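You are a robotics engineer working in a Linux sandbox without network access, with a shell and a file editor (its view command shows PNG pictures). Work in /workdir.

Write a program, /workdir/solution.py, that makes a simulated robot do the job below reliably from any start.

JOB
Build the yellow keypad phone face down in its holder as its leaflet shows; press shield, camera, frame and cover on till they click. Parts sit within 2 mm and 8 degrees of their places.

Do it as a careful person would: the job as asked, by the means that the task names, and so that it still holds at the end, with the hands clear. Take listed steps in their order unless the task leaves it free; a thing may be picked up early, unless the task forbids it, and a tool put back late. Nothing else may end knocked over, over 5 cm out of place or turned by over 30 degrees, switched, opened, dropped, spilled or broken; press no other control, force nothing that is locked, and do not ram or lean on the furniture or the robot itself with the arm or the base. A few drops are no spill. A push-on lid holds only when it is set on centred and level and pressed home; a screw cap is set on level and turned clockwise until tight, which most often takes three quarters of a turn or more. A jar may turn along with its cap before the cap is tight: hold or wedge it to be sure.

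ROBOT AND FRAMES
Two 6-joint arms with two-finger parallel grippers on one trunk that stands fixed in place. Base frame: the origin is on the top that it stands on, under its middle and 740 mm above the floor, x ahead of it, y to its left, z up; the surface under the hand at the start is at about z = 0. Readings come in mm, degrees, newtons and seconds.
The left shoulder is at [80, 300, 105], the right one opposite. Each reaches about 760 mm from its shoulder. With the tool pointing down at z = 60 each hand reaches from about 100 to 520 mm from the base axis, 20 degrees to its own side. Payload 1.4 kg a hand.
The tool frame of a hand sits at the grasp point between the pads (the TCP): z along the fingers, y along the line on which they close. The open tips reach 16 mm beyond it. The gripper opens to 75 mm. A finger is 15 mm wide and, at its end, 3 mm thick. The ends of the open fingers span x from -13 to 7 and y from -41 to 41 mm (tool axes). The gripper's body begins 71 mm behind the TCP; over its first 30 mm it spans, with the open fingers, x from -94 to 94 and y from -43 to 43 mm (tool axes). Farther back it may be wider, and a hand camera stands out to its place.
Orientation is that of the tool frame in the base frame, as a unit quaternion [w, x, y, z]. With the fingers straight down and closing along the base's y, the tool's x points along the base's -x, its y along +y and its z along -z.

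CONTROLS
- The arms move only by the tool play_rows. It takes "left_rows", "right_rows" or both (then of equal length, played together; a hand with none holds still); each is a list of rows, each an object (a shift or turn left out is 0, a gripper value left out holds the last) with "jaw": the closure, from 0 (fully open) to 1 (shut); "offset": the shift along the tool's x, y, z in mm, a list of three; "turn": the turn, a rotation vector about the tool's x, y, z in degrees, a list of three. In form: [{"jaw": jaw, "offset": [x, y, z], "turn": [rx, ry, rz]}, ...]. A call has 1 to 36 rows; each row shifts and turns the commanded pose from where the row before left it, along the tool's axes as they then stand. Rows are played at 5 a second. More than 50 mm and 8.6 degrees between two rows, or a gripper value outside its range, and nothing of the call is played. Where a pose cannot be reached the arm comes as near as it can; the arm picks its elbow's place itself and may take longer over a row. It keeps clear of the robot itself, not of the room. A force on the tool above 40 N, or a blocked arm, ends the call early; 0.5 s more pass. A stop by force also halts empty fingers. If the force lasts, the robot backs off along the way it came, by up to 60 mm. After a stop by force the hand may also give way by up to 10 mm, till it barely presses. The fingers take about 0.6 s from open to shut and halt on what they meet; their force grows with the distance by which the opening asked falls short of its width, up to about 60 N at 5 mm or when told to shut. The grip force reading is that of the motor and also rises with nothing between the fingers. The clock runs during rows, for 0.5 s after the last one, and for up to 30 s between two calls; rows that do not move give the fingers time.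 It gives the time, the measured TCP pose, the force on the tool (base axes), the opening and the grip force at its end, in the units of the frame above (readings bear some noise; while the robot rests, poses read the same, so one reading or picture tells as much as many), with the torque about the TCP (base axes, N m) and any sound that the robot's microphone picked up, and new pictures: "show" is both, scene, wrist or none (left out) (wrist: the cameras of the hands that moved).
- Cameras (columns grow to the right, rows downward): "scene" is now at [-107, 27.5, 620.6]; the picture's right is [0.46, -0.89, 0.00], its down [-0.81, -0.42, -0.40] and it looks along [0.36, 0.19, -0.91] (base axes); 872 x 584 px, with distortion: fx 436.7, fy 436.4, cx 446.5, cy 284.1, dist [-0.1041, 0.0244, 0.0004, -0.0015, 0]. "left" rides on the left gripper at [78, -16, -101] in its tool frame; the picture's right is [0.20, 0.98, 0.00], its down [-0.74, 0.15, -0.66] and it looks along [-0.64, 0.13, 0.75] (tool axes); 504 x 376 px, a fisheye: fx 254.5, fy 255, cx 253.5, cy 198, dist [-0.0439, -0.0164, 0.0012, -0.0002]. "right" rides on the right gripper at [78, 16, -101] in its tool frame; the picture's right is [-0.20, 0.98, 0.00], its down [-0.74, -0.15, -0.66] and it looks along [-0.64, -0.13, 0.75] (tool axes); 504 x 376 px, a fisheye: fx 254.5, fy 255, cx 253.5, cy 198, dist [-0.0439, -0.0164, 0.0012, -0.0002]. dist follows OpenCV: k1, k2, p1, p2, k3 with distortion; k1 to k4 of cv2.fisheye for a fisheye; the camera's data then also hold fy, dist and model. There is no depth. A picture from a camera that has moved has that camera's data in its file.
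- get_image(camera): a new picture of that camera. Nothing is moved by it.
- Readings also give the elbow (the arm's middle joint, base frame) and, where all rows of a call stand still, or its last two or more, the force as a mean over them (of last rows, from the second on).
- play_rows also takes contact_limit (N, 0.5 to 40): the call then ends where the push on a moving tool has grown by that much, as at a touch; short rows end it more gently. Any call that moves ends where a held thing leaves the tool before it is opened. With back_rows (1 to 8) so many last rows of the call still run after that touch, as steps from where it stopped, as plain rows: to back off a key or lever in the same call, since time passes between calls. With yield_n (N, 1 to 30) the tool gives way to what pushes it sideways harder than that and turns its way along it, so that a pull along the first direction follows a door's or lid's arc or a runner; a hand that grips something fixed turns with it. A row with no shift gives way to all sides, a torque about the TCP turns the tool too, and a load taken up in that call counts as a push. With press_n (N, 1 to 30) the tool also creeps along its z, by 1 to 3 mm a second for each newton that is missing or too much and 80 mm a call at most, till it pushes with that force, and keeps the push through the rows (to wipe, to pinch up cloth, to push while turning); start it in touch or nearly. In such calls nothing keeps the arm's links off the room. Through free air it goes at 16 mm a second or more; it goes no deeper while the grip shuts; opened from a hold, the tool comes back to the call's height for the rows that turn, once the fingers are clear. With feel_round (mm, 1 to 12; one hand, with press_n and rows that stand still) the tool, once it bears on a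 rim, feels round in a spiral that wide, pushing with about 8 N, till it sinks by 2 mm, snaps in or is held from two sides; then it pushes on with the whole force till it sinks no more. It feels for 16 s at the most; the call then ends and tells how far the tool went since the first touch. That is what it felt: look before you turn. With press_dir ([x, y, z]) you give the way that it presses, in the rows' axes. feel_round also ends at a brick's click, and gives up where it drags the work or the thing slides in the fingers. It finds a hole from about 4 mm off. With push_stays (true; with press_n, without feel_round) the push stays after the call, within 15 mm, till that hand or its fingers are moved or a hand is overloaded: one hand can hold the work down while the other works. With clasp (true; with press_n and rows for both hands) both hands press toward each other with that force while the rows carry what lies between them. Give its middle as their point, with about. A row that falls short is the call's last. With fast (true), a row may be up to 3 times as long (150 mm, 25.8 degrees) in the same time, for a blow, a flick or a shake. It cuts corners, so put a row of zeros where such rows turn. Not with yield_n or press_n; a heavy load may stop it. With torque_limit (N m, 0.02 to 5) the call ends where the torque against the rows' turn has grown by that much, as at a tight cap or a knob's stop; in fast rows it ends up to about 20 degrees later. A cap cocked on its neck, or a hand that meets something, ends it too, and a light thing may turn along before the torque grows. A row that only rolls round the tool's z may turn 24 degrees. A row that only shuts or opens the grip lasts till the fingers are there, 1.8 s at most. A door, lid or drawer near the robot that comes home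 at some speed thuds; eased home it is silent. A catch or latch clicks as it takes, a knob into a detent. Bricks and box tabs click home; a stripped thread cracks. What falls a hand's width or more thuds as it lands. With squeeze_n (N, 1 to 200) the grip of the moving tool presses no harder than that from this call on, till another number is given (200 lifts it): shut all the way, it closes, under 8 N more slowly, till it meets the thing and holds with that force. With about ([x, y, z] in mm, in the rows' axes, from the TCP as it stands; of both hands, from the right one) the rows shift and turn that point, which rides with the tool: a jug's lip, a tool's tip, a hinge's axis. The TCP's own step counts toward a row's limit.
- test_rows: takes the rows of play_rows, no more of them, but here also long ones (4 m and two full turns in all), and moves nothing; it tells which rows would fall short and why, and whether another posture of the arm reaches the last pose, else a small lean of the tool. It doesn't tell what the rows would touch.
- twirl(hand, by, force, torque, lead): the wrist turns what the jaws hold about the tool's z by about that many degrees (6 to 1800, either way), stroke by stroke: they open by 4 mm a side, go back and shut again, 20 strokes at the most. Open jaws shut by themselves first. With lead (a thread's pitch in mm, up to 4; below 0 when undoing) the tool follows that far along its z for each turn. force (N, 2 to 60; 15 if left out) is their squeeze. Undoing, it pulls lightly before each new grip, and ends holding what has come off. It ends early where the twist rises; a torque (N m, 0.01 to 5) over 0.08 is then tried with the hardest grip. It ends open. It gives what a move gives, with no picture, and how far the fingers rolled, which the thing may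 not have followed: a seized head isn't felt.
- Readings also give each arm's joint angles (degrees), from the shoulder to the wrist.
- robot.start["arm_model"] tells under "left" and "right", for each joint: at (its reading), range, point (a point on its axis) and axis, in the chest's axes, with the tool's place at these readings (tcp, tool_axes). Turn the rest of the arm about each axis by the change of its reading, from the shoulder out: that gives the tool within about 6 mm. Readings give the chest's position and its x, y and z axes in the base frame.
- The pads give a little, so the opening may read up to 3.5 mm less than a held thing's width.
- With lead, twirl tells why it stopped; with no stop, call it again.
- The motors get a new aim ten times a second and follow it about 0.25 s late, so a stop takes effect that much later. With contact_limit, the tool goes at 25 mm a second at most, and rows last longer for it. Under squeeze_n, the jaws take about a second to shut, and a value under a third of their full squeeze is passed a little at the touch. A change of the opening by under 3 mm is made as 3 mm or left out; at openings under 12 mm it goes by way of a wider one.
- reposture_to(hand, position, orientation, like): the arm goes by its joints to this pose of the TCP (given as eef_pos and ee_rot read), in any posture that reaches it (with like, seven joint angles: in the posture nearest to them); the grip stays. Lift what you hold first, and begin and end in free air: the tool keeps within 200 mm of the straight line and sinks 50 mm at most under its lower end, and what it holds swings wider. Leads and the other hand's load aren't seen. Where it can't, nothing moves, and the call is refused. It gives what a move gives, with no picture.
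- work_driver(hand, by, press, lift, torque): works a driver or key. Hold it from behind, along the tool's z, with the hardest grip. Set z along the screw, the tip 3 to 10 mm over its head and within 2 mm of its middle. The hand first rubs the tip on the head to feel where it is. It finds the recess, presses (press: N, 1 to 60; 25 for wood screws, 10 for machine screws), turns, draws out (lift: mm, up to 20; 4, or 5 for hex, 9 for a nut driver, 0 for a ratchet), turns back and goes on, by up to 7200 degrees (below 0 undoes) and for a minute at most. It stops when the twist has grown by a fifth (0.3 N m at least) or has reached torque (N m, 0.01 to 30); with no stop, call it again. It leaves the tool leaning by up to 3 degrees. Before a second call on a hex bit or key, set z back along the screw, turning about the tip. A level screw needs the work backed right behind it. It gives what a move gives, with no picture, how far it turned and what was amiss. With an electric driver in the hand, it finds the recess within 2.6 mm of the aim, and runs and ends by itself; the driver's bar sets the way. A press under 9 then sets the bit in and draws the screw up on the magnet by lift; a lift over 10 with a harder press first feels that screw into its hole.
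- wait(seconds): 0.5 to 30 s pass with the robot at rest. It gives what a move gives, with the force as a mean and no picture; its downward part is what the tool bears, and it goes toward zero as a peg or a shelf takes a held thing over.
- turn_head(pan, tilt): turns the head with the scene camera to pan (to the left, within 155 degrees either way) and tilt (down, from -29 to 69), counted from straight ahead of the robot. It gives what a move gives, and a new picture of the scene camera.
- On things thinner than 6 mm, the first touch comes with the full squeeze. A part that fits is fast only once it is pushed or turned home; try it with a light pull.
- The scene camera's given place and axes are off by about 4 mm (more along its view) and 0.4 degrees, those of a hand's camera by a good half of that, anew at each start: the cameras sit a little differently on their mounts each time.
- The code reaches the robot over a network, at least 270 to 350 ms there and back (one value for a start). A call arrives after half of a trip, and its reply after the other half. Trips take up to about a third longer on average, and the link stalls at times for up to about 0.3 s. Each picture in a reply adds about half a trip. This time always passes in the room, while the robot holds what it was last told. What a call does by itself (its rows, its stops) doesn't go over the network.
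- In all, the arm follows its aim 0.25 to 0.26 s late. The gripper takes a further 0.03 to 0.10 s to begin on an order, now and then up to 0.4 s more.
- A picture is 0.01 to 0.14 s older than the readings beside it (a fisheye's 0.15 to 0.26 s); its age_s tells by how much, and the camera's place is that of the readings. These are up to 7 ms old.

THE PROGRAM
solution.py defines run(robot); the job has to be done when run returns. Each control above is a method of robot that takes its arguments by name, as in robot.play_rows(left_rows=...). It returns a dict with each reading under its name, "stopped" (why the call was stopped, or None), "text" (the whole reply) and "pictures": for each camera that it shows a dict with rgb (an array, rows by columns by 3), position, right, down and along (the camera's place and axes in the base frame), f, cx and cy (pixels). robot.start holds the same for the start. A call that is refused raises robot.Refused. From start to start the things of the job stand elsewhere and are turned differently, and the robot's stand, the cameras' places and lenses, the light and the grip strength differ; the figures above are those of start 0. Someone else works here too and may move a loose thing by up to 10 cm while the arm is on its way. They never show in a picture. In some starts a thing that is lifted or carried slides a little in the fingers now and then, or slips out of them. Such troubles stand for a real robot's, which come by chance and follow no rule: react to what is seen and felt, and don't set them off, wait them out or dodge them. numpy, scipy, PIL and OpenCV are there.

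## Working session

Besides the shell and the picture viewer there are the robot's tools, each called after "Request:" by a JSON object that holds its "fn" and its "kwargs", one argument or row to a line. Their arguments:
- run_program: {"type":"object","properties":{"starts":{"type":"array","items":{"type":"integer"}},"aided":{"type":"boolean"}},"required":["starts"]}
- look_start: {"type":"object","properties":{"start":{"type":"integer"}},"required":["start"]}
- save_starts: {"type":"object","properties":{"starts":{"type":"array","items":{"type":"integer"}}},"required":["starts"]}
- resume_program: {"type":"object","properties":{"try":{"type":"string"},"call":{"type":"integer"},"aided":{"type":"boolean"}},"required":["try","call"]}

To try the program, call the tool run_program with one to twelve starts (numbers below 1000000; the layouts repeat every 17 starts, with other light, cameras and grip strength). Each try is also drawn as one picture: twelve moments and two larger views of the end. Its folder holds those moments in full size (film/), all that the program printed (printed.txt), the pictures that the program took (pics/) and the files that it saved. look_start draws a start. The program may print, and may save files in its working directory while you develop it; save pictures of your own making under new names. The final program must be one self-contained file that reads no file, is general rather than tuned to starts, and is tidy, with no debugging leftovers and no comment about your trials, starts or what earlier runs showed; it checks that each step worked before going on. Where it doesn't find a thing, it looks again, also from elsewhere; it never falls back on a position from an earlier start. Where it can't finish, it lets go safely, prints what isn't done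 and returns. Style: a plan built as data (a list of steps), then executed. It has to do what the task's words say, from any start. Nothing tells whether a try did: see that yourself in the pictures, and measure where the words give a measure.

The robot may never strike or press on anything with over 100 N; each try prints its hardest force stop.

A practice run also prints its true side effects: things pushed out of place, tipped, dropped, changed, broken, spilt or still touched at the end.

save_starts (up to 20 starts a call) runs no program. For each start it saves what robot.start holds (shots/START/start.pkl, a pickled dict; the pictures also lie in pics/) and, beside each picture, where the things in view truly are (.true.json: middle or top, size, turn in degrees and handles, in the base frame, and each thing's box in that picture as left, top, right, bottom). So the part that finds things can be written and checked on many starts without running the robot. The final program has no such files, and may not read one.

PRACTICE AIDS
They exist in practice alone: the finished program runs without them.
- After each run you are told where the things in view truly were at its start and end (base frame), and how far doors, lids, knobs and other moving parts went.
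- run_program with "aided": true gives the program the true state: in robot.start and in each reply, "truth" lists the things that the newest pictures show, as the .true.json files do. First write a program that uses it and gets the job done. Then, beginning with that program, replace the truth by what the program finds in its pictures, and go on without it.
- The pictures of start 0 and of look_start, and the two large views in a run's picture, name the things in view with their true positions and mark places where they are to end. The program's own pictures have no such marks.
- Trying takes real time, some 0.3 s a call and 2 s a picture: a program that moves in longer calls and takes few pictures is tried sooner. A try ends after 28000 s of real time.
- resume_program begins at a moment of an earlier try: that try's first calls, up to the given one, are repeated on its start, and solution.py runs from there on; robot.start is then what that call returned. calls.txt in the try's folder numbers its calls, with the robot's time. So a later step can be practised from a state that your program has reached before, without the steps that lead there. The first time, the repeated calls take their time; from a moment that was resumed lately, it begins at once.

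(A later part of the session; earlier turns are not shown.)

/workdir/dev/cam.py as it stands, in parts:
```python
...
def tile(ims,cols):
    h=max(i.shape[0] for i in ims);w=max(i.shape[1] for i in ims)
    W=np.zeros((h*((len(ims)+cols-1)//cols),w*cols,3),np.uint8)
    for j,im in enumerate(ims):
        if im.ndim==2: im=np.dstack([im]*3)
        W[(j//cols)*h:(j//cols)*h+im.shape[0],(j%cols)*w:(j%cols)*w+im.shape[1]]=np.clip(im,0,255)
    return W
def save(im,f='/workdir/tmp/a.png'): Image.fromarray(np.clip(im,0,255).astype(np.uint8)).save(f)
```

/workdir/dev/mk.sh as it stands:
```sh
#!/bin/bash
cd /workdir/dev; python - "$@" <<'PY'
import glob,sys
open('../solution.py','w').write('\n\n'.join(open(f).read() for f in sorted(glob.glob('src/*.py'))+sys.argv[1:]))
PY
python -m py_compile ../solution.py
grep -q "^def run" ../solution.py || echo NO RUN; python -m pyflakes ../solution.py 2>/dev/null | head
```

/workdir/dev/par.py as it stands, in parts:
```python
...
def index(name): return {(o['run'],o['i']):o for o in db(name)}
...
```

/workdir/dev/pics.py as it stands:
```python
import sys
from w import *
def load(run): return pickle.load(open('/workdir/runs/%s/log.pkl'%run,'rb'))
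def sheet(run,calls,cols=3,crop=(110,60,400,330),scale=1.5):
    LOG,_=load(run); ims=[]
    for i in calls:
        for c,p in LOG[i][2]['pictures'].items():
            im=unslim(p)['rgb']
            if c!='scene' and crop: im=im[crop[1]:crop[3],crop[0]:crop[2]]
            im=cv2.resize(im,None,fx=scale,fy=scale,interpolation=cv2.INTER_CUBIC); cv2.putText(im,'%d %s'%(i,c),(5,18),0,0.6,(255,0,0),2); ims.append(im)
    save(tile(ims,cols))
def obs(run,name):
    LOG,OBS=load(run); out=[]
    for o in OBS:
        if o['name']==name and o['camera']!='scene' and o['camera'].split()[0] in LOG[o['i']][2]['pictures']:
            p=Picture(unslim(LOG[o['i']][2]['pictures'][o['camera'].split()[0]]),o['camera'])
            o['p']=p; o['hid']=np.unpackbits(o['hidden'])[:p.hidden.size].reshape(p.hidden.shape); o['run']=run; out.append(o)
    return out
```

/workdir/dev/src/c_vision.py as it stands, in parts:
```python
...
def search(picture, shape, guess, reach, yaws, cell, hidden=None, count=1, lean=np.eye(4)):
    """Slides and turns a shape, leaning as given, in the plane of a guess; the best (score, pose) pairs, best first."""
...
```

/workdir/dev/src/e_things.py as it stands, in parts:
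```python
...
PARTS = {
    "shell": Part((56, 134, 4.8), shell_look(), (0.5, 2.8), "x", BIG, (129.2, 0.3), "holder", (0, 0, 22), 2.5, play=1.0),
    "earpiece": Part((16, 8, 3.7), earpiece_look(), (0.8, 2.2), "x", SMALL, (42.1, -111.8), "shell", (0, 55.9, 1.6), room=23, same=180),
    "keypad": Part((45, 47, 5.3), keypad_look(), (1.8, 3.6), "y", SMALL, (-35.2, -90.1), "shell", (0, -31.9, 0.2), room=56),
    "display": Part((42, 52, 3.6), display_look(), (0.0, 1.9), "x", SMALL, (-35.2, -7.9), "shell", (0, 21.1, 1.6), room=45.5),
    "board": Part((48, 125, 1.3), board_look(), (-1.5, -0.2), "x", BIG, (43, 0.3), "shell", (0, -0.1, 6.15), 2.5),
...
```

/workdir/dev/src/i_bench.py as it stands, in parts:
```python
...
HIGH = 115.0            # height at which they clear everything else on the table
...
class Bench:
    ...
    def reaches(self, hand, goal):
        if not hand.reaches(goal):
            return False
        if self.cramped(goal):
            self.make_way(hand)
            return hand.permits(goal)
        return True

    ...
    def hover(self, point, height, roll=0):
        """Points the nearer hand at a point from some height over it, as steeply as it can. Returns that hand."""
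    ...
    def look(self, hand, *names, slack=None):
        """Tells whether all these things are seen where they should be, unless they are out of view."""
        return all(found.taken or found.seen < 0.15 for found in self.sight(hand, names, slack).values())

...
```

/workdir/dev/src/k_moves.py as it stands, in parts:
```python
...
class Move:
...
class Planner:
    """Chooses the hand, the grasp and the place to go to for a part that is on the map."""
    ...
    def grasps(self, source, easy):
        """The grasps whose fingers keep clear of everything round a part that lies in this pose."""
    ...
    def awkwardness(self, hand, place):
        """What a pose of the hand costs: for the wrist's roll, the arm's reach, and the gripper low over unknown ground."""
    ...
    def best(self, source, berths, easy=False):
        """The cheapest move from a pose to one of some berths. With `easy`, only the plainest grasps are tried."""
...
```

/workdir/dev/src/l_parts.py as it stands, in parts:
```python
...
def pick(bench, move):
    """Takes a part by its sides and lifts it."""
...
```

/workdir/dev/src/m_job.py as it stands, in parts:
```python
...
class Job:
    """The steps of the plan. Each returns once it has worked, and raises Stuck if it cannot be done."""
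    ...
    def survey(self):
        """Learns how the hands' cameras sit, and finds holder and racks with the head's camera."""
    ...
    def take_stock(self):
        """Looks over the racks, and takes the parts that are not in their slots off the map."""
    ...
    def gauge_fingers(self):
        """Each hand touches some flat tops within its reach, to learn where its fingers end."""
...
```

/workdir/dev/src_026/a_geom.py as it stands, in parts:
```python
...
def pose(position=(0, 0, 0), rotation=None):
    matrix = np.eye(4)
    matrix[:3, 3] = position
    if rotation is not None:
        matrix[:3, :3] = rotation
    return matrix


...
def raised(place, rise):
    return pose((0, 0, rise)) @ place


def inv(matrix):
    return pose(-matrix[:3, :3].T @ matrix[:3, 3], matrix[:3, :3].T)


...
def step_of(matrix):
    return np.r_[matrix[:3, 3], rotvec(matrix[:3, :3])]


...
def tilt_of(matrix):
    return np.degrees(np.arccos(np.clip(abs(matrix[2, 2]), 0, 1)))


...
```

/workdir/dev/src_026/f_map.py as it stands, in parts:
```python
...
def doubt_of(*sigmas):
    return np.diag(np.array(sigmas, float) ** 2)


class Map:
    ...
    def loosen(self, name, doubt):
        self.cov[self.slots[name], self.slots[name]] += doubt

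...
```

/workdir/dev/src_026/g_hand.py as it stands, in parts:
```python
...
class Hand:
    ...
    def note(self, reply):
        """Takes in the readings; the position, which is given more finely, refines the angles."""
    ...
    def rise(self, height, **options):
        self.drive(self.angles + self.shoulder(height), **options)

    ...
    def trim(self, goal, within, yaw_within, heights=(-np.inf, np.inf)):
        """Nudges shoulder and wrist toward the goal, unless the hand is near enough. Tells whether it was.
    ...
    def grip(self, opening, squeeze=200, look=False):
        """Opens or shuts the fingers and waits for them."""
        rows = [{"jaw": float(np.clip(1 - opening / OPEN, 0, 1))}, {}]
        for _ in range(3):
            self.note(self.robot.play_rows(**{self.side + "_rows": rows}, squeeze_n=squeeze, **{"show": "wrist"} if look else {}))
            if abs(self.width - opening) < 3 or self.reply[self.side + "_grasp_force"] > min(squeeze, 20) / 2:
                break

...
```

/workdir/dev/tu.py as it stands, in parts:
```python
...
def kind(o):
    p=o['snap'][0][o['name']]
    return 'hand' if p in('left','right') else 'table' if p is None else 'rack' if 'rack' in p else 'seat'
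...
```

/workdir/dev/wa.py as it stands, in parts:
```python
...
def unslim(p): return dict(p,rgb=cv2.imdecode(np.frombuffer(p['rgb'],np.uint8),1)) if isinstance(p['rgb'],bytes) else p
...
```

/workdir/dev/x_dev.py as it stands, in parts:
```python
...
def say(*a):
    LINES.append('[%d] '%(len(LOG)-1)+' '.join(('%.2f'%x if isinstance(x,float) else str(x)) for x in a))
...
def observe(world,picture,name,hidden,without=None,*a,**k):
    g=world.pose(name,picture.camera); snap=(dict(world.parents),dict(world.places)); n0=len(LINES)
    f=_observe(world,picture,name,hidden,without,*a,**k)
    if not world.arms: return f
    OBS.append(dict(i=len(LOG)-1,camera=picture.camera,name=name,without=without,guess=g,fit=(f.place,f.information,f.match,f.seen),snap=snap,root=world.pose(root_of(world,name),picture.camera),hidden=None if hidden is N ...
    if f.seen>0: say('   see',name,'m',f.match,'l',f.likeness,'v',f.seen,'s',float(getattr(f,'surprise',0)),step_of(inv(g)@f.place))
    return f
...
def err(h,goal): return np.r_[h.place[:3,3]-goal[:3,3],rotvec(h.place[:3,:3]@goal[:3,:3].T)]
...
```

```bash
cd /workdir/dev; cat > simtr.py <<'E'
import pickle,sys,re
for r in sys.argv[1:]:
    L=pickle.load(open(f'/workdir/runs/{r}/log.pkl','rb'))[0]
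    lines=open(f'/workdir/runs/{r}/lines.txt').read().split('\n')
    a=[int(re.match(r'\[(\d+)',l)[1]) for l in lines if re.search(r'(left|right) sim kind',l)]
    print('==',r)
    for a0 in a[:2]:
      side='left' if any(l.startswith(f'[{a0}] left sim') for l in lines) else 'right'
      out=[]
      for i in range(a0+1,min(a0+18,len(L))):
        n,k,o=L[i]; t=[t for t in o.get('truth') or [] if t['name']=='sim card']
        if side+'_width' not in o: continue
        if o[side+'_width']>26 and i<a0+12 and not out and L[i+1][2].get(side+'_width',99)>26: continue
        out.append(f"{i}:w{o[side+'_width']} f{o[side+'_grasp_force']}"+(f" z{t[0]['foot_top_z']} t{t[0]['tilt']}" if t else ''))
      print('  ',' | '.join(out[:9]))
E
python simtr.py 029_start{20,22,23,24,26,27,28,29} 028_start{0,2,4,14}
```

```text
== 029_start20
   305:w27.2 f0.1 z[13.0, 14.0] t0 | 306:w14.2 f11.9 z[13.0, 17.0] t8 | 307:w14.2 f11.5 z[32.0, 35.0] t7 | 308:w14.2 f11.4 z[49.0, 52.0] t7 | 309:w14.2 f11.1 z[45.0, 49.0] t10 | 310:w14.2 f11.4 z[39.0, 42.0] t8 | 311:w14.2 f10.9 z[39.0, 42.0] t8 | 312:w14.2 f11.2 z[39.0, 42.0] t8 | 313:w14.2 f11.5 z[32.0, 35.0] t7
== 029_start22
   335:w36.6 f0.2 z[13.0, 14.0] t0 | 336:w24.3 f9.8 z[13.0, 15.0] t3 | 337:w24.3 f10.2 z[34.0, 36.0] t3 | 338:w24.3 f10.0 z[48.0, 50.0] t2 | 339:w24.3 f10.9 z[45.0, 48.0] t4 | 340:w24.3 f9.7 z[37.0, 40.0] t4 | 341:w24.3 f10.0 z[37.0, 40.0] t4 | 342:w24.3 f10.5 z[33.0, 35.0] t3 | 343:w24.3 f10.4 z[33.0, 35.0] t3
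== 029_start23
   333:w37.5 f0.0 z[13.0, 14.0] t0 | 334:w24.2 f9.6 z[13.0, 16.0] t4 | 335:w24.2 f9.8 z[33.0, 35.0] t4 | 336:w24.2 f9.6 z[50.0, 53.0] t4 | 337:w24.2 f9.2 z[45.0, 48.0] t3 | 338:w24.2 f10.1 z[37.0, 40.0] t3 | 339:w24.2 f9.5 z[37.0, 40.0] t3 | 340:w24.2 f9.6 z[37.0, 40.0] t3 | 341:w24.2 f9.2 z[38.0, 40.0] t3
== 029_start24
   432:w36.0 f0.2 z[13.0, 14.0] t0 | 433:w23.8 f13.2 z[13.0, 17.0] t7 | 434:w23.8 f12.9 z[13.0, 17.0] t7 | 435:w28.1 f0.1 z[13.0, 14.0] t0 | 436:w28.1 f0.0 z[13.0, 14.0] t0 | 437:w74.9 f0.0 z[13.0, 14.0] t0 | 438:w74.9 f0.1 z[13.0, 14.0] t0 | 439:w74.9 f0.1 z[13.0, 14.0] t0 | 440:w26.6 f0.1 z[13.0, 14.0] t0
   445:w26.6 f0.1 z[13.0, 14.0] t0 | 446:w14.0 f11.1 z[13.0, 16.0] t7 | 447:w14.0 f11.5 z[34.0, 37.0] t6 | 448:w0.0 f0.1 z[6.0, 7.0] t180 | 449:w0.0 f0.2 z[6.0, 7.0] t180 | 450:w74.9 f0.0 z[6.0, 7.0] t180 | 451:w74.9 f0.0 z[6.0, 7.0] t180 | 452:w74.9 f0.1 z[6.0, 7.0] t180 | 453:w74.9 f0.0 z[6.0, 7.0] t180
== 029_start26
   327:w36.9 f0.1 z[13.0, 14.0] t0 | 328:w23.6 f14.3 z[13.0, 19.0] t13 | 329:w23.6 f14.0 z[13.0, 19.0] t13 | 330:w28.6 f0.2 z[13.0, 14.0] t0 | 331:w28.6 f0.1 z[13.0, 14.0] t0 | 332:w75.0 f0.0 z[13.0, 14.0] t0 | 333:w75.0 f0.1 z[13.0, 14.0] t0 | 334:w75.0 f0.0 z[13.0, 14.0] t0 | 335:w27.2 f0.0 z[13.0, 14.0] t0
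   340:w27.2 f0.1 z[13.0, 14.0] t0 | 341:w14.3 f11.7 z[13.0, 14.0] t0 | 342:w14.3 f12.1 z[35.0, 36.0] t0 | 343:w14.3 f12.2 z[50.0, 51.0] t0 | 344:w14.3 f12.1 z[41.0, 43.0] t2 | 345:w14.3 f12.1 z[38.0, 40.0] t1 | 346:w14.3 f11.7 z[33.0, 34.0] t0 | 347:w14.3 f12.4 z[39.0, 40.0] t1 | 348:w14.3 f11.9 z[39.0, 40.0] t1
== 029_start27
   364:w37.0 f0.0 z[13.0, 14.0] t0 | 365:w24.3 f11.5 z[13.0, 14.0] t0 | 366:w24.3 f12.0 z[30.0, 31.0] t1 | 367:w24.3 f11.0 z[51.0, 52.0] t1 | 368:w24.3 f11.3 z[46.0, 48.0] t2 | 369:w24.3 f11.5 z[40.0, 41.0] t1 | 370:w24.3 f11.3 z[39.0, 41.0] t1 | 371:w24.3 f11.6 z[39.0, 40.0] t1 | 372:w24.3 f11.5 z[40.0, 41.0] t1
== 029_start28
   390:w26.8 f0.0 z[13.0, 14.0] t0 | 391:w14.0 f11.9 z[13.0, 15.0] t7 | 392:w14.0 f11.9 z[35.0, 37.0] t7 | 393:w14.0 f13.0 z[45.0, 48.0] t7 | 394:w14.0 f12.1 z[44.0, 47.0] t6 | 395:w14.0 f12.4 z[39.0, 42.0] t6 | 396:w14.0 f12.0 z[39.0, 41.0] t5 | 397:w14.0 f12.4 z[38.0, 41.0] t6 | 398:w14.0 f12.3 z[30.0, 33.0] t6
== 029_start29
   314:w37.0 f0.1 z[13.0, 14.0] t0 | 315:w24.4 f11.5 z[14.0, 18.0] t11 | 316:w24.4 f11.2 z[31.0, 35.0] t13 | 317:w24.4 f11.6 z[47.0, 51.0] t12 | 318:w24.4 f11.3 z[45.0, 48.0] t9 | 319:w24.4 f11.3 z[37.0, 41.0] t9 | 320:w24.4 f10.7 z[38.0, 41.0] t9 | 321:w24.4 f11.4 z[38.0, 41.0] t9 | 322:w24.4 f11.4 z[38.0, 41.0] t9
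   375:w36.8 f0.0 z[29.0, 32.0] t6 | 376:w0.0 f34.2 z[29.0, 31.0] t7 | 377:w0.0 f34.6 z[29.0, 31.0] t7 | 378:w0.0 f34.3 z[29.0, 32.0] t7 | 379:w75.0 f0.0 z[29.0, 32.0] t7 | 380:w75.0 f0.0 z[29.0, 32.0] t7 | 381:w75.0 f0.0 z[29.0, 32.0] t7 | 382:w75.0 f0.0 z[29.0, 32.0] t7 | 383:w75.0 f0.0 z[29.0, 32.0] t7
== 028_start0
   329:w37.0 f0.1 z[13.0, 14.0] t0 | 330:w24.1 f13.6 z[13.0, 14.0] t0 | 331:w24.1 f13.1 z[33.0, 34.0] t1 | 332:w24.1 f12.5 z[49.0, 51.0] t1 | 333:w24.1 f12.6 z[45.0, 47.0] t3 | 334:w24.1 f12.9 z[37.0, 38.0] t2 | 335:w24.1 f13.1 z[37.0, 38.0] t2 | 336:w24.1 f13.0 z[37.0, 38.0] t2 | 337:w24.1 f13.0 z[37.0, 38.0] t2
== 028_start2
   313:w36.8 f0.1 z[13.0, 14.0] t0 | 314:w23.8 f11.9 z[13.0, 16.0] t6 | 315:w9.8 f0.0 z[13.0, 14.0] t180 | 316:w0.0 f39.4 z[13.0, 14.0] t180 | 317:w0.0 f39.1 z[13.0, 14.0] t180 | 318:w74.2 f0.1 z[13.0, 14.0] t180 | 319:w74.2 f0.1 z[13.0, 14.0] t180 | 320:w74.2 f0.0 z[13.0, 14.0] t180 | 321:w74.2 f0.0 z[13.0, 14.0] t180
== 028_start4
   332:w36.9 f0.1 z[13.0, 14.0] t0 | 333:w24.2 f14.6 z[13.0, 15.0] t3 | 334:w24.2 f15.5 z[32.0, 35.0] t3 | 335:w24.2 f14.9 z[53.0, 55.0] t2 | 336:w24.2 f15.0 z[42.0, 44.0] t2 | 337:w24.2 f14.9 z[39.0, 40.0] t2 | 338:w24.2 f14.7 z[39.0, 40.0] t2 | 339:w24.2 f15.5 z[39.0, 40.0] t2 | 340:w24.2 f15.4 z[39.0, 40.0] t2
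== 028_start14
   341:w37.0 f0.1 z[13.0, 14.0] t0 | 342:w23.7 f13.8 z[13.0, 17.0] t9 | 343:w23.7 f13.6 z[32.0, 37.0] t9 | 344:w23.7 f13.8 z[47.0, 51.0] t9 | 345:w0.0 f17.7 z[29.0, 32.0] t4 | 346:w0.0 f18.4 z[29.0, 32.0] t4 | 347:w0.0 f17.7 z[29.0, 32.0] t4 | 348:w74.5 f0.1 z[29.0, 32.0] t4 | 349:w74.5 f0.1 z[29.0, 32.0] t4
   357:w26.5 f0.0 z[29.0, 32.0] t4 | 358:w14.3 f13.1 z[29.0, 32.0] t4 | 359:w14.3 f14.0 z[56.0, 59.0] t4 | 360:w14.3 f13.3 z[33.0, 35.0] t3 | 361:w14.3 f13.7 z[21.0, 24.0] t3 | 362:w14.3 f13.6 z[22.0, 24.0] t3 | 363:w14.3 f13.4 z[22.0, 24.0] t3 | 364:w14.3 f13.1 z[22.0, 24.0] t3 | 365:w14.3 f13.4 z[13.0, 15.0] t2
```

```bash
cd /workdir/dev; python - <<'E'
from pics import *
ims=[]
for run,calls in (('029_start20',(305,307,308)),('029_start24',(432,445,447,448)),('029_start29',(314,316,317)),('029_start28',(390,392)),('029_start23',(333,335,336))):
    LOG,OBS=load(run)
    for i in calls:
        for cam,p in LOG[i][2]['pictures'].items():
            im=unslim(p)['rgb']; im=cv2.resize(im[150:290,180:320],None,fx=2.3,fy=2.3,interpolation=cv2.INTER_CUBIC); cv2.putText(im,'%s %d'%(run[9:],i),(5,18),0,0.6,(255,0,0),2); ims.append(im)
save(tile(ims,5))
E
```

```text
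(no output)
```

View /workdir/tmp/a.png

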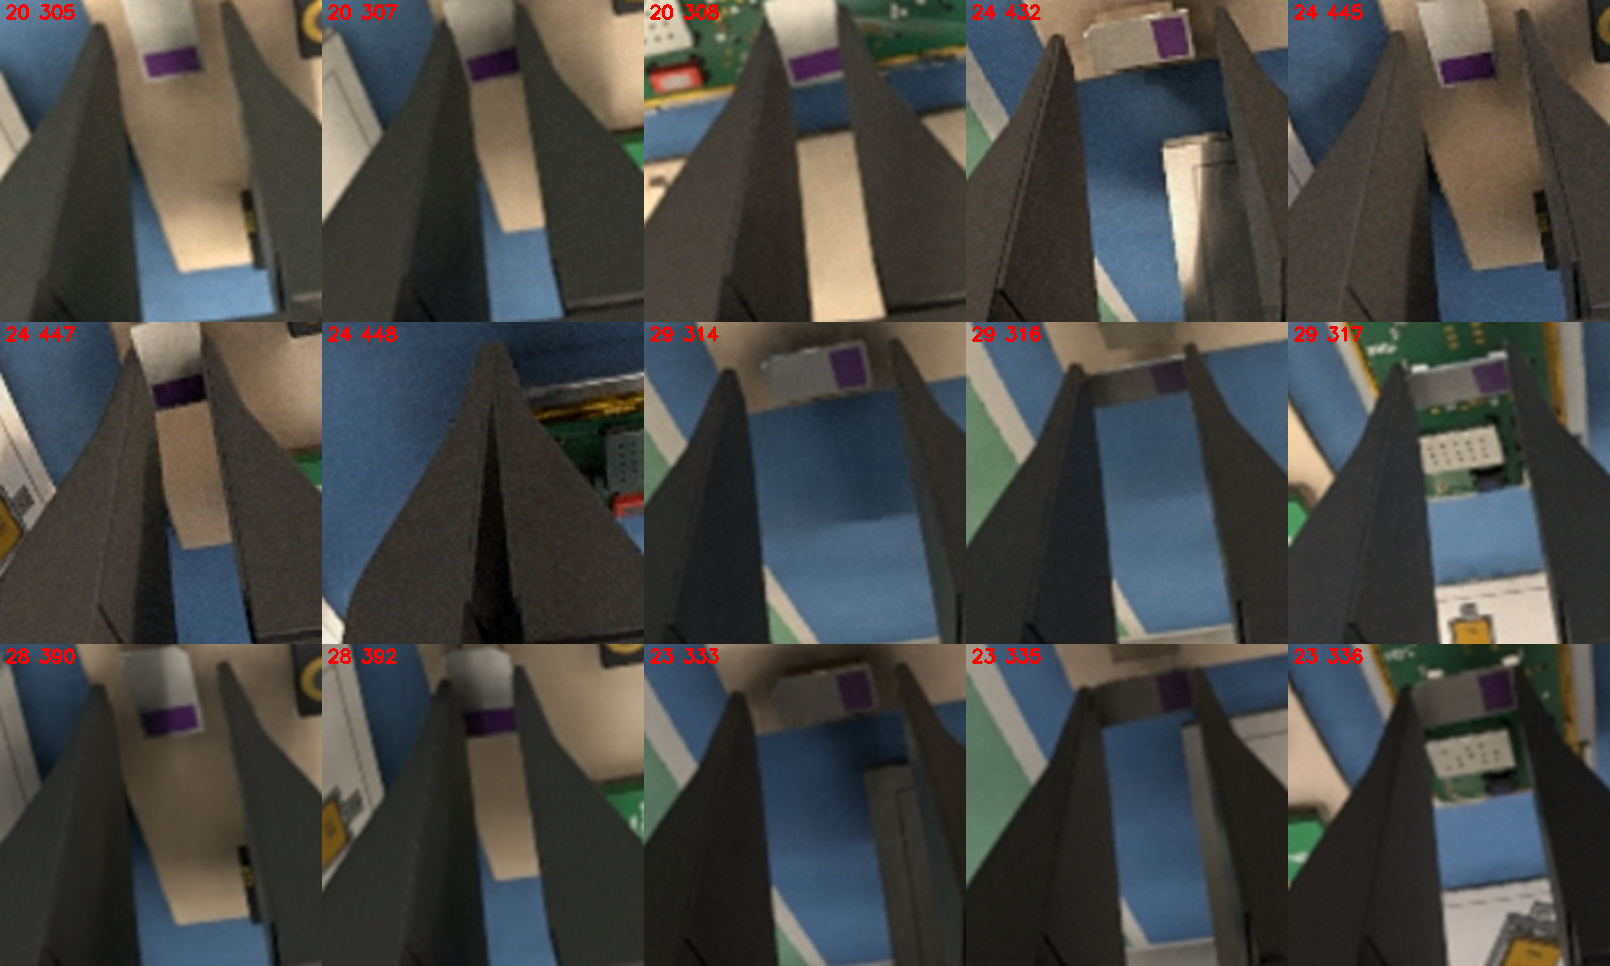

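```bash
cd /workdir/dev; cat x_flip.py | head -50; cat > x_sim.py <<'E'
CAP=330
def experiment(robot):
    job=Job(robot); bench,world=job.bench,job.world
    job.survey()
    part=PARTS['sim']
    view=bench.view(bench.hover(world.pose('sim')[:3,3],HIGH)); observe(world,view,'sim',None)
    class Done(Exception): pass
    def tr(): 
        t=TRUTH['sim card']; return f"z{t['foot_top_z']} t{t['tilt']}"
    rng=np.random.default_rng(1)
    for axis,tips in (('y',-2.4),('x',-2.4),('y',-1.3),('x',-3.6),('y',-3.6)):
        part.grips=axis; part.tips=(tips-0.6,tips+0.6)
        pl=Planner(bench,'sim'); src=world.pose('sim'); best=None
        for g in pl.grasps(src,False):
            if g.kind[0]!='xy'.index(axis): continue
            for h in bench.hands:
                c=g.cost+pl.awkwardness(h,src@g.hold)
                if c<(best[0] if best else 999) and h.reaches(src@g.hold): best=(c,g,h)
        c,g,hand=best; move=Move('sim',hand,g,None); grip=hand.grip
        def stop(*a,**k): raise Done()
        hand.grip=stop
        try: pick(bench,move)
        except Done: pass
        except Trouble as t: say('TRIAL trouble',t); del hand.grip; hand.rise(20); continue
        del hand.grip
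        for sq in rng.permutation([12,7,4,2,7,4,2,12]).tolist():
            hand.grip(0,sq,look=True); a=f"w{hand.width} f{hand.reply[hand.side+'_grasp_force']} {tr()}"; t0=hand.reply['time']
            hand.note(robot.play_rows(**{hand.side+'_rows':[{}]*25},show='wrist')); b=f"w{hand.width} f{hand.reply[hand.side+'_grasp_force']} {tr()}"
            say('TRIAL',axis,tips,'pitch',int(tilt_of(g.hold)),'sq',sq,'|',a,'|',b)
            hand.grip(g.opening,sq,look=True)
            if TRUTH['sim card']['tilt']>20 or TRUTH['sim card']['foot_top_z'][0]<12: say('TRIAL lost',tr()); return
            world.loosen('sim',doubt_of(1,1,0,0,0,2)); bench.look(hand,'sim')
            hand.trim(world.pose('sim')@g.hold@pose((0,rng.choice([-1.0,1.0]),0)),0.4,1.0,(-0.6,0.6))
        hand.rise(25)
E
./mk.sh x_dev.py x_sim.py
```

```text
def attempt(job,fn):
    for _ in range(4):
        try: return fn() or True
        except Trouble as t: job.recover(t)
def experiment(robot):
    job=Job(robot); W=job.world
    job.survey(); job.take_stock(); job.gauge_fingers(); job.fit('shell')
    hy=W.pose('holder')[1,3]
    names=min({-130:('camera','shield'),-80:('speaker','earpiece'),-30:('motor','sim'),170:('shield','lamp')}.items(),key=lambda kv:abs(kv[0]-hy))[1]
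    for name in names:
        say('=====',name); misses=Counter()
        if name=='sim':
            def down():
                job.finder.find(name); pl=Planner(job.bench,name); m=pl.best(W.pose(name),[b for b in pl.spaces() if b.host==BIG]); job.move=m
                pick(job.bench,m); lay_down(job.bench,m)
            attempt(job,down)
            def up():
                job.finder.find(name); pl=Planner(job.bench,name,misses); m=pl.best(W.pose(name),[b for b in pl.spaces() if b.host==SMALL]); job.move=m
                say('SIMUP',m.grasp.kind,step_of(m.grasp.hold),m.grasp.clearance)
                try: pick(job.bench,m)
                except Missed: misses[m.grasp.kind]+=1; raise
                lay_down(job.bench,m)
            say('RESULT sim',attempt(job,up),true(name)); continue
        for _ in range(6):
            po=job.finder.find(name); say('STATE',po,true(name))
            if po==name+OVER: break
            fake=name+OVER if po==name else po; pa,pl=W.parents[po],W.places[po]; W.forget(po)
            W.put(fake,pa,pl@flat(0,0,0,180*(fake==po)),doubt_of(.4,.4,.2,.3,.3,1))
            looks=LOOKS[fake]; LOOKS[fake]=LOOKS[po] if fake!=po else moved(looks,0,0,0,180)
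            try: job.shift(fake,misses)
            except Trouble as t: job.recover(t)
            LOOKS[fake]=looks
            if fake in W.places: job.finder.lose(fake)
        for _ in range(8):
            po=job.finder.find(name); say('STATE',po,true(name))
            if po==name: break
            try: job.shift(po,misses)
            except Trouble as t: job.recover(t)
        say('RESULT',name,po,true(name))
        def home():
            job.finder.find(name); pl=Planner(job.bench,name); m=pl.best(W.pose(name),[b for b in pl.spaces() if np.allclose(b.place[:2,3],PARTS[name].slot)]); job.move=m
            if m: pick(job.bench,m); lay_down(job.bench,m)
        if name==names[0]: attempt(job,home)
    job.withdraw()
CAP=400
```

Request:
{"fn": "run_program", "kwargs": {
  "starts": [24,26,29,27],
  "aided": true
}}

```text
start 24: the program ran to its end; ended at 275 s after 90 calls; force stops 0; side effects: none; picture: runs/030_start24/film.png
truly, at the start (base frame, mm): front shell middle [302.0, 115.0, 18.0], turned -70.0 degrees; rubber keypad middle [275.0, -130.0, 16.0], turned -90.0 degrees; display module middle [180.0, -50.0, 2.0], turned 91.0 degrees; blue earpiece middle [253.0, -207.0, 15.0], turned -90.0 degrees; circuit board middle [273.0, 196.0, 15.0], turned -70.0 degrees; torch lamp middle [446.0, 8.0, 2.0], turned -40.0 degrees; vibration motor middle [403.0, -207.0, 16.0], turned -90.0 degrees; ringer speaker middle [443.0, -207.0, 15.0], turned -90.0 degrees; sim card middle [481.0, -207.0, 13.0], turned -90.0 degrees; green battery middle [443.0, -130.0, 16.0], turned -90.0 degrees; shield can middle [496.0, 28.0, 2.0], turned 4.0 degrees; square camera middle [328.0, -207.0, 15.0], turned -90.0 degrees; inner frame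 middle [244.0, 277.0, 18.0], turned -70.0 degrees; battery cover middle [215.0, 358.0, 17.0], turned -70.0 degrees; zoom lens middle [330.0, -372.0, 48.0], turned -90.0 degrees; clamp nut middle [315.0, -305.0, 12.0], turned -90.0 degrees
truly, at the end (base frame, mm): front shell middle [302.0, 115.0, 18.0], turned -70.0 degrees; rubber keypad middle [275.0, -130.0, 16.0], turned -90.0 degrees; display module middle [180.0, -50.0, 2.0], turned 91.0 degrees; blue earpiece middle [252.0, -207.0, 15.0], turned -90.0 degrees; circuit board middle [273.0, 196.0, 15.0], turned -70.0 degrees; torch lamp middle [446.0, 8.0, 2.0], turned -40.0 degrees; vibration motor middle [402.0, -208.0, 16.0], turned -90.0 degrees; ringer speaker middle [442.0, -208.0, 15.0], turned -90.0 degrees; sim card middle [475.0, -209.0, 6.0], turned -91.0 degrees; green battery middle [443.0, -131.0, 16.0], turned -90.0 degrees; shield can middle [496.0, 28.0, 2.0], turned 4.0 degrees; square camera middle [327.0, -207.0, 15.0], turned -90.0 degrees; inner frame middle [244.0, 277.0, 18.0], turned -70.0 degrees; battery cover middle [215.0, 358.0, 17.0], turned -70.0 degrees; small parts rack middle [365.0, -165.0, 7.0], turned -90.0 degrees; solder paste middle [535.0, -365.0, 20.0], turned -90.0 degrees
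calls 91 troubles -1

start 26: the program ran to its end; ended at 83 s after 26 calls; force stops 0; side effects: none; picture: runs/030_start26/film.png
truly, at the start (base frame, mm): front shell middle [411.0, 99.0, 18.0], turned -86.0 degrees; rubber keypad middle [174.0, -121.0, 16.0], turned -93.0 degrees; display module middle [224.0, 34.0, 2.0], turned -152.0 degrees; blue earpiece middle [149.0, -197.0, 15.0], turned -93.0 degrees; circuit board middle [405.0, 185.0, 15.0], turned -86.0 degrees; torch lamp middle [445.0, -80.0, 2.0], turned 87.0 degrees; vibration motor middle [299.0, -203.0, 16.0], turned -93.0 degrees; ringer speaker middle [338.0, -205.0, 15.0], turned -93.0 degrees; sim card middle [376.0, -207.0, 13.0], turned -93.0 degrees; green battery middle [342.0, -128.0, 16.0], turned -93.0 degrees; shield can middle [486.0, -42.0, 2.0], turned 74.0 degrees; square camera middle [224.0, -200.0, 15.0], turned -93.0 degrees; inner frame middle [398.0, 271.0, 18.0], turned -86.0 degrees; battery cover middle [392.0, 357.0, 17.0], turned -86.0 degrees; housing rack middle [402.0, 228.0, 7.0], turned -86.0 degrees; zoom lens middle [330.0, -372.0, 48.0], turned -90.0 degrees
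truly, at the end (base frame, mm): front shell middle [411.0, 99.0, 18.0], turned -86.0 degrees; rubber keypad middle [174.0, -121.0, 16.0], turned -92.0 degrees; display module middle [224.0, 34.0, 2.0], turned -152.0 degrees; blue earpiece middle [149.0, -197.0, 15.0], turned -92.0 degrees; circuit board middle [405.0, 185.0, 15.0], turned -86.0 degrees; vibration motor middle [299.0, -203.0, 16.0], turned -92.0 degrees; ringer speaker middle [339.0, -205.0, 15.0], turned -92.0 degrees; sim card middle [379.0, -205.0, 13.0], turned -93.0 degrees; green battery middle [342.0, -128.0, 16.0], turned -92.0 degrees; shield can middle [486.0, -42.0, 2.0], turned 74.0 degrees; square camera middle [224.0, -200.0, 15.0], turned -92.0 degrees; inner frame middle [398.0, 271.0, 18.0], turned -86.0 degrees; battery cover middle [392.0, 357.0, 17.0], turned -86.0 degrees; clamp nut middle [315.0, -305.0, 12.0], turned -90.0 degrees; small parts rack middle [263.0, -160.0, 7.0], turned -92.0 degrees; sim tray packet middle [305.0, 475.0, 14.0], turned -15.0 degrees
calls 27 troubles -1

start 29: the program ran to its end; ended at 227 s after 72 calls; force stops 0; side effects: none; picture: runs/030_start29/film.png
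truly, at the start (base frame, mm): front shell middle [248.0, -8.0, 18.0], turned -87.0 degrees; rubber keypad middle [275.0, -230.0, 16.0], turned -90.0 degrees; display module middle [414.0, -402.0, 2.0], turned 174.0 degrees; blue earpiece middle [253.0, -307.0, 15.0], turned -90.0 degrees; circuit board middle [244.0, 77.0, 15.0], turned -87.0 degrees; torch lamp middle [169.0, -113.0, 2.0], turned 22.0 degrees; vibration motor middle [403.0, -307.0, 16.0], turned -90.0 degrees; ringer speaker middle [443.0, -307.0, 15.0], turned -90.0 degrees; sim card middle [481.0, -307.0, 13.0], turned -90.0 degrees; green battery middle [443.0, -230.0, 16.0], turned -90.0 degrees; shield can middle [445.0, -92.0, 2.0], turned -63.0 degrees; square camera middle [328.0, -307.0, 15.0], turned -90.0 degrees; inner frame middle [239.0, 163.0, 18.0], turned -87.0 degrees; battery cover middle [235.0, 249.0, 17.0], turned -87.0 degrees; small parts rack middle [365.0, -265.0, 7.0], turned -90.0 degrees; sim tray packet middle [305.0, 375.0, 14.0], turned -15.0 degrees
truly, at the end (base frame, mm): front shell middle [248.0, -8.0, 18.0], turned -87.0 degrees; rubber keypad middle [276.0, -231.0, 16.0], turned -91.0 degrees; display module middle [414.0, -402.0, 2.0], turned 174.0 degrees; blue earpiece middle [253.0, -308.0, 15.0], turned -91.0 degrees; circuit board middle [244.0, 77.0, 15.0], turned -87.0 degrees; torch lamp middle [169.0, -113.0, 2.0], turned 22.0 degrees; vibration motor middle [404.0, -310.0, 16.0], turned -91.0 degrees; ringer speaker middle [443.0, -310.0, 15.0], turned -91.0 degrees; sim card middle [483.0, -316.0, 6.0], turned -92.0 degrees; green battery middle [444.0, -233.0, 16.0], turned -91.0 degrees; shield can middle [445.0, -92.0, 2.0], turned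 -63.0 degrees; square camera middle [328.0, -309.0, 15.0], turned -91.0 degrees; inner frame middle [239.0, 163.0, 18.0], turned -87.0 degrees; battery cover middle [235.0, 249.0, 17.0], turned -87.0 degrees; small parts rack middle [366.0, -267.0, 7.0], turned -91.0 degrees; solder paste middle [535.0, -465.0, 20.0], turned -90.0 degrees
calls 73 troubles -1

start 27: the program ran to its end; ended at 120 s after 37 calls; force stops 0; side effects: none; picture: runs/030_start27/film.png
truly, at the start (base frame, mm): front shell middle [324.0, 299.0, 18.0], turned -100.0 degrees; rubber keypad middle [265.0, 42.0, 16.0], turned -88.0 degrees; display module middle [156.0, 266.0, 2.0], turned 23.0 degrees; blue earpiece middle [246.0, -36.0, 15.0], turned -88.0 degrees; circuit board middle [339.0, 384.0, 15.0], turned -100.0 degrees; torch lamp middle [228.0, -54.0, 8.0], turned -1.0 degrees; vibration motor middle [396.0, -30.0, 16.0], turned -88.0 degrees; ringer speaker middle [436.0, -29.0, 15.0], turned -88.0 degrees; sim card middle [474.0, -28.0, 13.0], turned -88.0 degrees; green battery middle [433.0, 48.0, 16.0], turned -88.0 degrees; shield can middle [122.0, 89.0, 2.0], turned 2.0 degrees; square camera middle [321.0, -33.0, 15.0], turned -88.0 degrees; inner frame middle [354.0, 469.0, 18.0], turned -100.0 degrees; battery cover middle [369.0, 553.0, 17.0], turned -100.0 degrees; screen bracket middle [425.0, -264.0, 9.0], turned -90.0 degrees; dimmer knob middle [365.0, -242.0, 9.0], turned -90.0 degrees
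truly, at the end (base frame, mm): front shell middle [324.0, 299.0, 18.0], turned -100.0 degrees; rubber keypad middle [265.0, 42.0, 16.0], turned -88.0 degrees; display module middle [156.0, 266.0, 2.0], turned 23.0 degrees; blue earpiece middle [245.0, -35.0, 15.0], turned -88.0 degrees; circuit board middle [339.0, 384.0, 15.0], turned -100.0 degrees; torch lamp middle [227.0, -54.0, 8.0], turned -2.0 degrees; vibration motor middle [395.0, -30.0, 16.0], turned -88.0 degrees; ringer speaker middle [435.0, -29.0, 15.0], turned -88.0 degrees; sim card middle [467.0, -25.0, 13.0], turned -88.0 degrees; green battery middle [432.0, 48.0, 16.0], turned -88.0 degrees; shield can middle [122.0, 89.0, 2.0], turned 2.0 degrees; square camera middle [320.0, -33.0, 15.0], turned -88.0 degrees; inner frame middle [354.0, 469.0, 18.0], turned -100.0 degrees; battery cover middle [369.0, 553.0, 17.0], turned -100.0 degrees; small parts rack middle [356.0, 10.0, 7.0], turned -88.0 degrees; solder paste middle [535.0, -165.0, 20.0], turned -90.0 degrees
calls 38 troubles -1
```

```bash
cd /workdir/runs; for s in 24 26 29 27; do echo "== $s"; grep TRIAL 030_start$s/lines.txt | cut -d' ' -f3- | sort -s -k1,2 -k6,6n | sed 's/pitch /p/; s/\.0//g'; done
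```

```text
== 24
lost z[6, 7] t1
x -2.40 p10 sq 2 | w24.5 f5.6 z[13, 14] t0 | w24.5 f5.7 z[13, 14] t0
x -2.40 p10 sq 2 | w24.1 f5.7 z[13, 16] t6 | w24.1 f6.1 z[13, 16] t6
x -2.40 p10 sq 4 | w24.8 f4.1 z[13, 14] t0 | w24.8 f4.6 z[13, 14] t0
x -2.40 p10 sq 4 | w24.1 f6.8 z[13, 17] t8 | w24.1 f6.3 z[13, 17] t8
x -2.40 p10 sq 7 | w24.5 f11.4 z[13, 15] t3 | w24.5 f10.8 z[13, 15] t3
x -2.40 p10 sq 7 | w23 f8.9 z[13, 23] t21 | w23 f8.6 z[13, 23] t21
x -2.40 p10 sq 12 | w24.1 f11.5 z[13, 16] t5 | w24.1 f11 z[13, 16] t5
x -2.40 p10 sq 12 | w23.8 f10.9 z[12, 17] t8 | w23.8 f11.2 z[12, 17] t8
y -1.30 p0 sq 2 | w0 f5.4 z[6, 7] t1 | w0 f6.1 z[6, 7] t1
y -2.40 p0 sq 2 | w14.8 f5.8 z[13, 15] t4 | w14.8 f5.5 z[13, 15] t4
y -2.40 p0 sq 2 | w14.4 f6 z[12, 16] t10 | w14.4 f5.8 z[12, 16] t10
y -2.40 p0 sq 4 | w14.8 f3.6 z[13, 15] t6 | w14.8 f4.1 z[13, 16] t6
y -2.40 p0 sq 4 | w14.8 f4.3 z[13, 15] t6 | w14.8 f4 z[13, 15] t6
y -2.40 p0 sq 7 | w14 f7.3 z[13, 17] t13 | w14 f6.7 z[13, 17] t13
y -2.40 p0 sq 7 | w14.8 f6.5 z[15, 16] t0 | w14.8 f6.7 z[15, 16] t0
y -2.40 p0 sq 12 | w14.4 f7.3 z[13, 15] t3 | w14.4 f8.3 z[13, 15] t3
y -2.40 p0 sq 12 | w14.4 f10.7 z[13, 14] t1 | w14.4 f9.9 z[13, 14] t1
== 26
lost z[13, 14] t180
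y -2.40 p0 sq 4 | w14.3 f6.9 z[13, 16] t7 | w14.3 f6.4 z[13, 16] t7
y -2.40 p0 sq 7 | w14.6 f6.9 z[13, 15] t1 | w14.6 f6.9 z[13, 15] t1
y -2.40 p0 sq 7 | w14.6 f6 z[13, 14] t180 | w14.6 f6.2 z[13, 14] t180
y -2.40 p0 sq 12 | w14.3 f11.5 z[13, 14] t0 | w14.3 f11.3 z[13, 14] t0
== 29
lost z[6, 7] t0
x -2.40 p10 sq 2 | w24.8 f3.3 z[13, 15] t3 | w24.8 f3.4 z[13, 15] t3
x -2.40 p10 sq 2 | w24.8 f2.8 z[16, 17] t1 | w24.8 f2.9 z[16, 17] t1
x -2.40 p10 sq 4 | w18.8 f5.8 z[5, 7] t1 | w18.8 f6.1 z[5, 7] t1
x -2.40 p10 sq 7 | w24.4 f6.5 z[13, 17] t8 | w24.4 f6.5 z[13, 17] t8
x -2.40 p10 sq 7 | w24.4 f6.3 z[13, 14] t1 | w24.4 f6.1 z[13, 14] t1
x -2.40 p10 sq 12 | w24.4 f11.2 z[13, 15] t2 | w24.4 f11.5 z[13, 15] t2
y -2.40 p0 sq 2 | w14.4 f4.3 z[13, 16] t9 | w14.4 f4.7 z[13, 16] t9
y -2.40 p0 sq 2 | w14.6 f6.3 z[14, 15] t4 | w14.6 f6 z[14, 16] t4
y -2.40 p0 sq 4 | w14.4 f7.3 z[13, 16] t7 | w14.4 f6.6 z[13, 16] t7
y -2.40 p0 sq 4 | w14.6 f6.5 z[13, 15] t5 | w14.6 f5.9 z[13, 15] t5
y -2.40 p0 sq 7 | w14.4 f10.1 z[13, 15] t3 | w14.4 f9.9 z[13, 15] t3
y -2.40 p0 sq 7 | w14.4 f6.8 z[13, 15] t5 | w14.4 f6 z[13, 15] t5
y -2.40 p0 sq 12 | w14.4 f10.8 z[13, 15] t4 | w14.4 f11.4 z[13, 15] t4
y -2.40 p0 sq 12 | w14.4 f12 z[13, 14] t0 | w14.4 f12 z[13, 14] t0
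== 27
lost z[6, 21] t102
y -2.40 p4 sq 2 | w9.9 f22.4 z[9, 25] t93 | w9.9 f21.7 z[9, 25] t93
y -2.40 p4 sq 4 | w14.6 f2.6 z[13, 17] t13 | w14.6 f2.3 z[13, 18] t13
y -2.40 p4 sq 4 | w14.7 f5.1 z[13, 14] t2 | w14.7 f5.3 z[13, 14] t2
y -2.40 p4 sq 7 | w14.6 f5.8 z[13, 15] t5 | w14.6 f6 z[13, 15] t5
y -2.40 p4 sq 7 | w14.6 f5 z[13, 15] t3 | w14.6 f4.9 z[13, 15] t3
y -2.40 p4 sq 12 | w14.1 f8 z[14, 16] t6 | w14.1 f8.4 z[14, 17] t6
```

```bash
cd /workdir/dev; cat > x_sim.py <<'E'
CAP=300
def experiment(robot):
    job=Job(robot); bench,world=job.bench,job.world
    job.survey(); job.take_stock(); job.gauge_fingers()
    part=PARTS['sim']
    class Done(Exception): pass
    def tr(): 
        t=TRUTH['sim card']; return f"z{t['foot_top_z']} t{t['tilt']}"
    rng=np.random.default_rng(int(abs(robot.start['left_eef_pos'][0])*10))
    for axis in 'yxyx':
        part.tips=(-5.6,-4.4)
        pl=Planner(bench,'sim'); src=world.pose('sim'); best=None
        for g in pl.grasps(src,False):
            if g.kind[0]!='xy'.index(axis): continue
            for h in bench.hands:
                c=g.cost+pl.awkwardness(h,src@g.hold)
                if c<(best[0] if best else 999) and h.reaches(src@g.hold): best=(c,g,h)
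        c,g,hand=best; g.clearance=3; move=Move('sim',hand,g,None)
        def stop(*a,**k): raise Done()
        hand.grip=stop
        try: pick(bench,move)
        except Done: pass
        except Trouble as t: say('TRIAL trouble',t); del hand.grip; hand.rise(20); continue
        del hand.grip
        for tips in (-5.2,-4.2,-3.3,-1.3,-2.3):
            for sq in rng.permutation([12,25]).tolist():
                for _ in range(3):
                    if hand.trim(world.pose('sim')@raised(g.hold,tips+5),0.5,1.0,(-0.5,0.5)): break
                    bench.look(hand,'sim')
                e=err(hand,world.pose('sim')@g.hold); side=(inv(hand.place)@world.pose('sim'))[1,3]
                hand.grip(0,sq,look=True); a=f"w{hand.width} f{hand.reply[hand.side+'_grasp_force']} {tr()}"
                hand.grip(g.opening,sq,look=True); was=world.pose('sim')
                if TRUTH['sim card']['tilt']>20 or TRUTH['sim card']['foot_top_z'][0]<12: say('TRIAL',axis,e[2]-5,'p',int(tilt_of(g.hold)),'sq',sq,'off',side,'|',a,'LOST',tr()); return
                world.loosen('sim',doubt_of(1.5,1.5,0,0,0,3)); bench.look(hand,'sim')
                say('TRIAL',axis,e[2]-5,'p',int(tilt_of(g.hold)),'sq',sq,'off',side,'|',a,'| moved',step_of(inv(was)@world.pose('sim'))[[0,1,5]].round(1))
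        hand.rise(25)
E
./mk.sh x_dev.py x_sim.py
```

```text
(no output)
```

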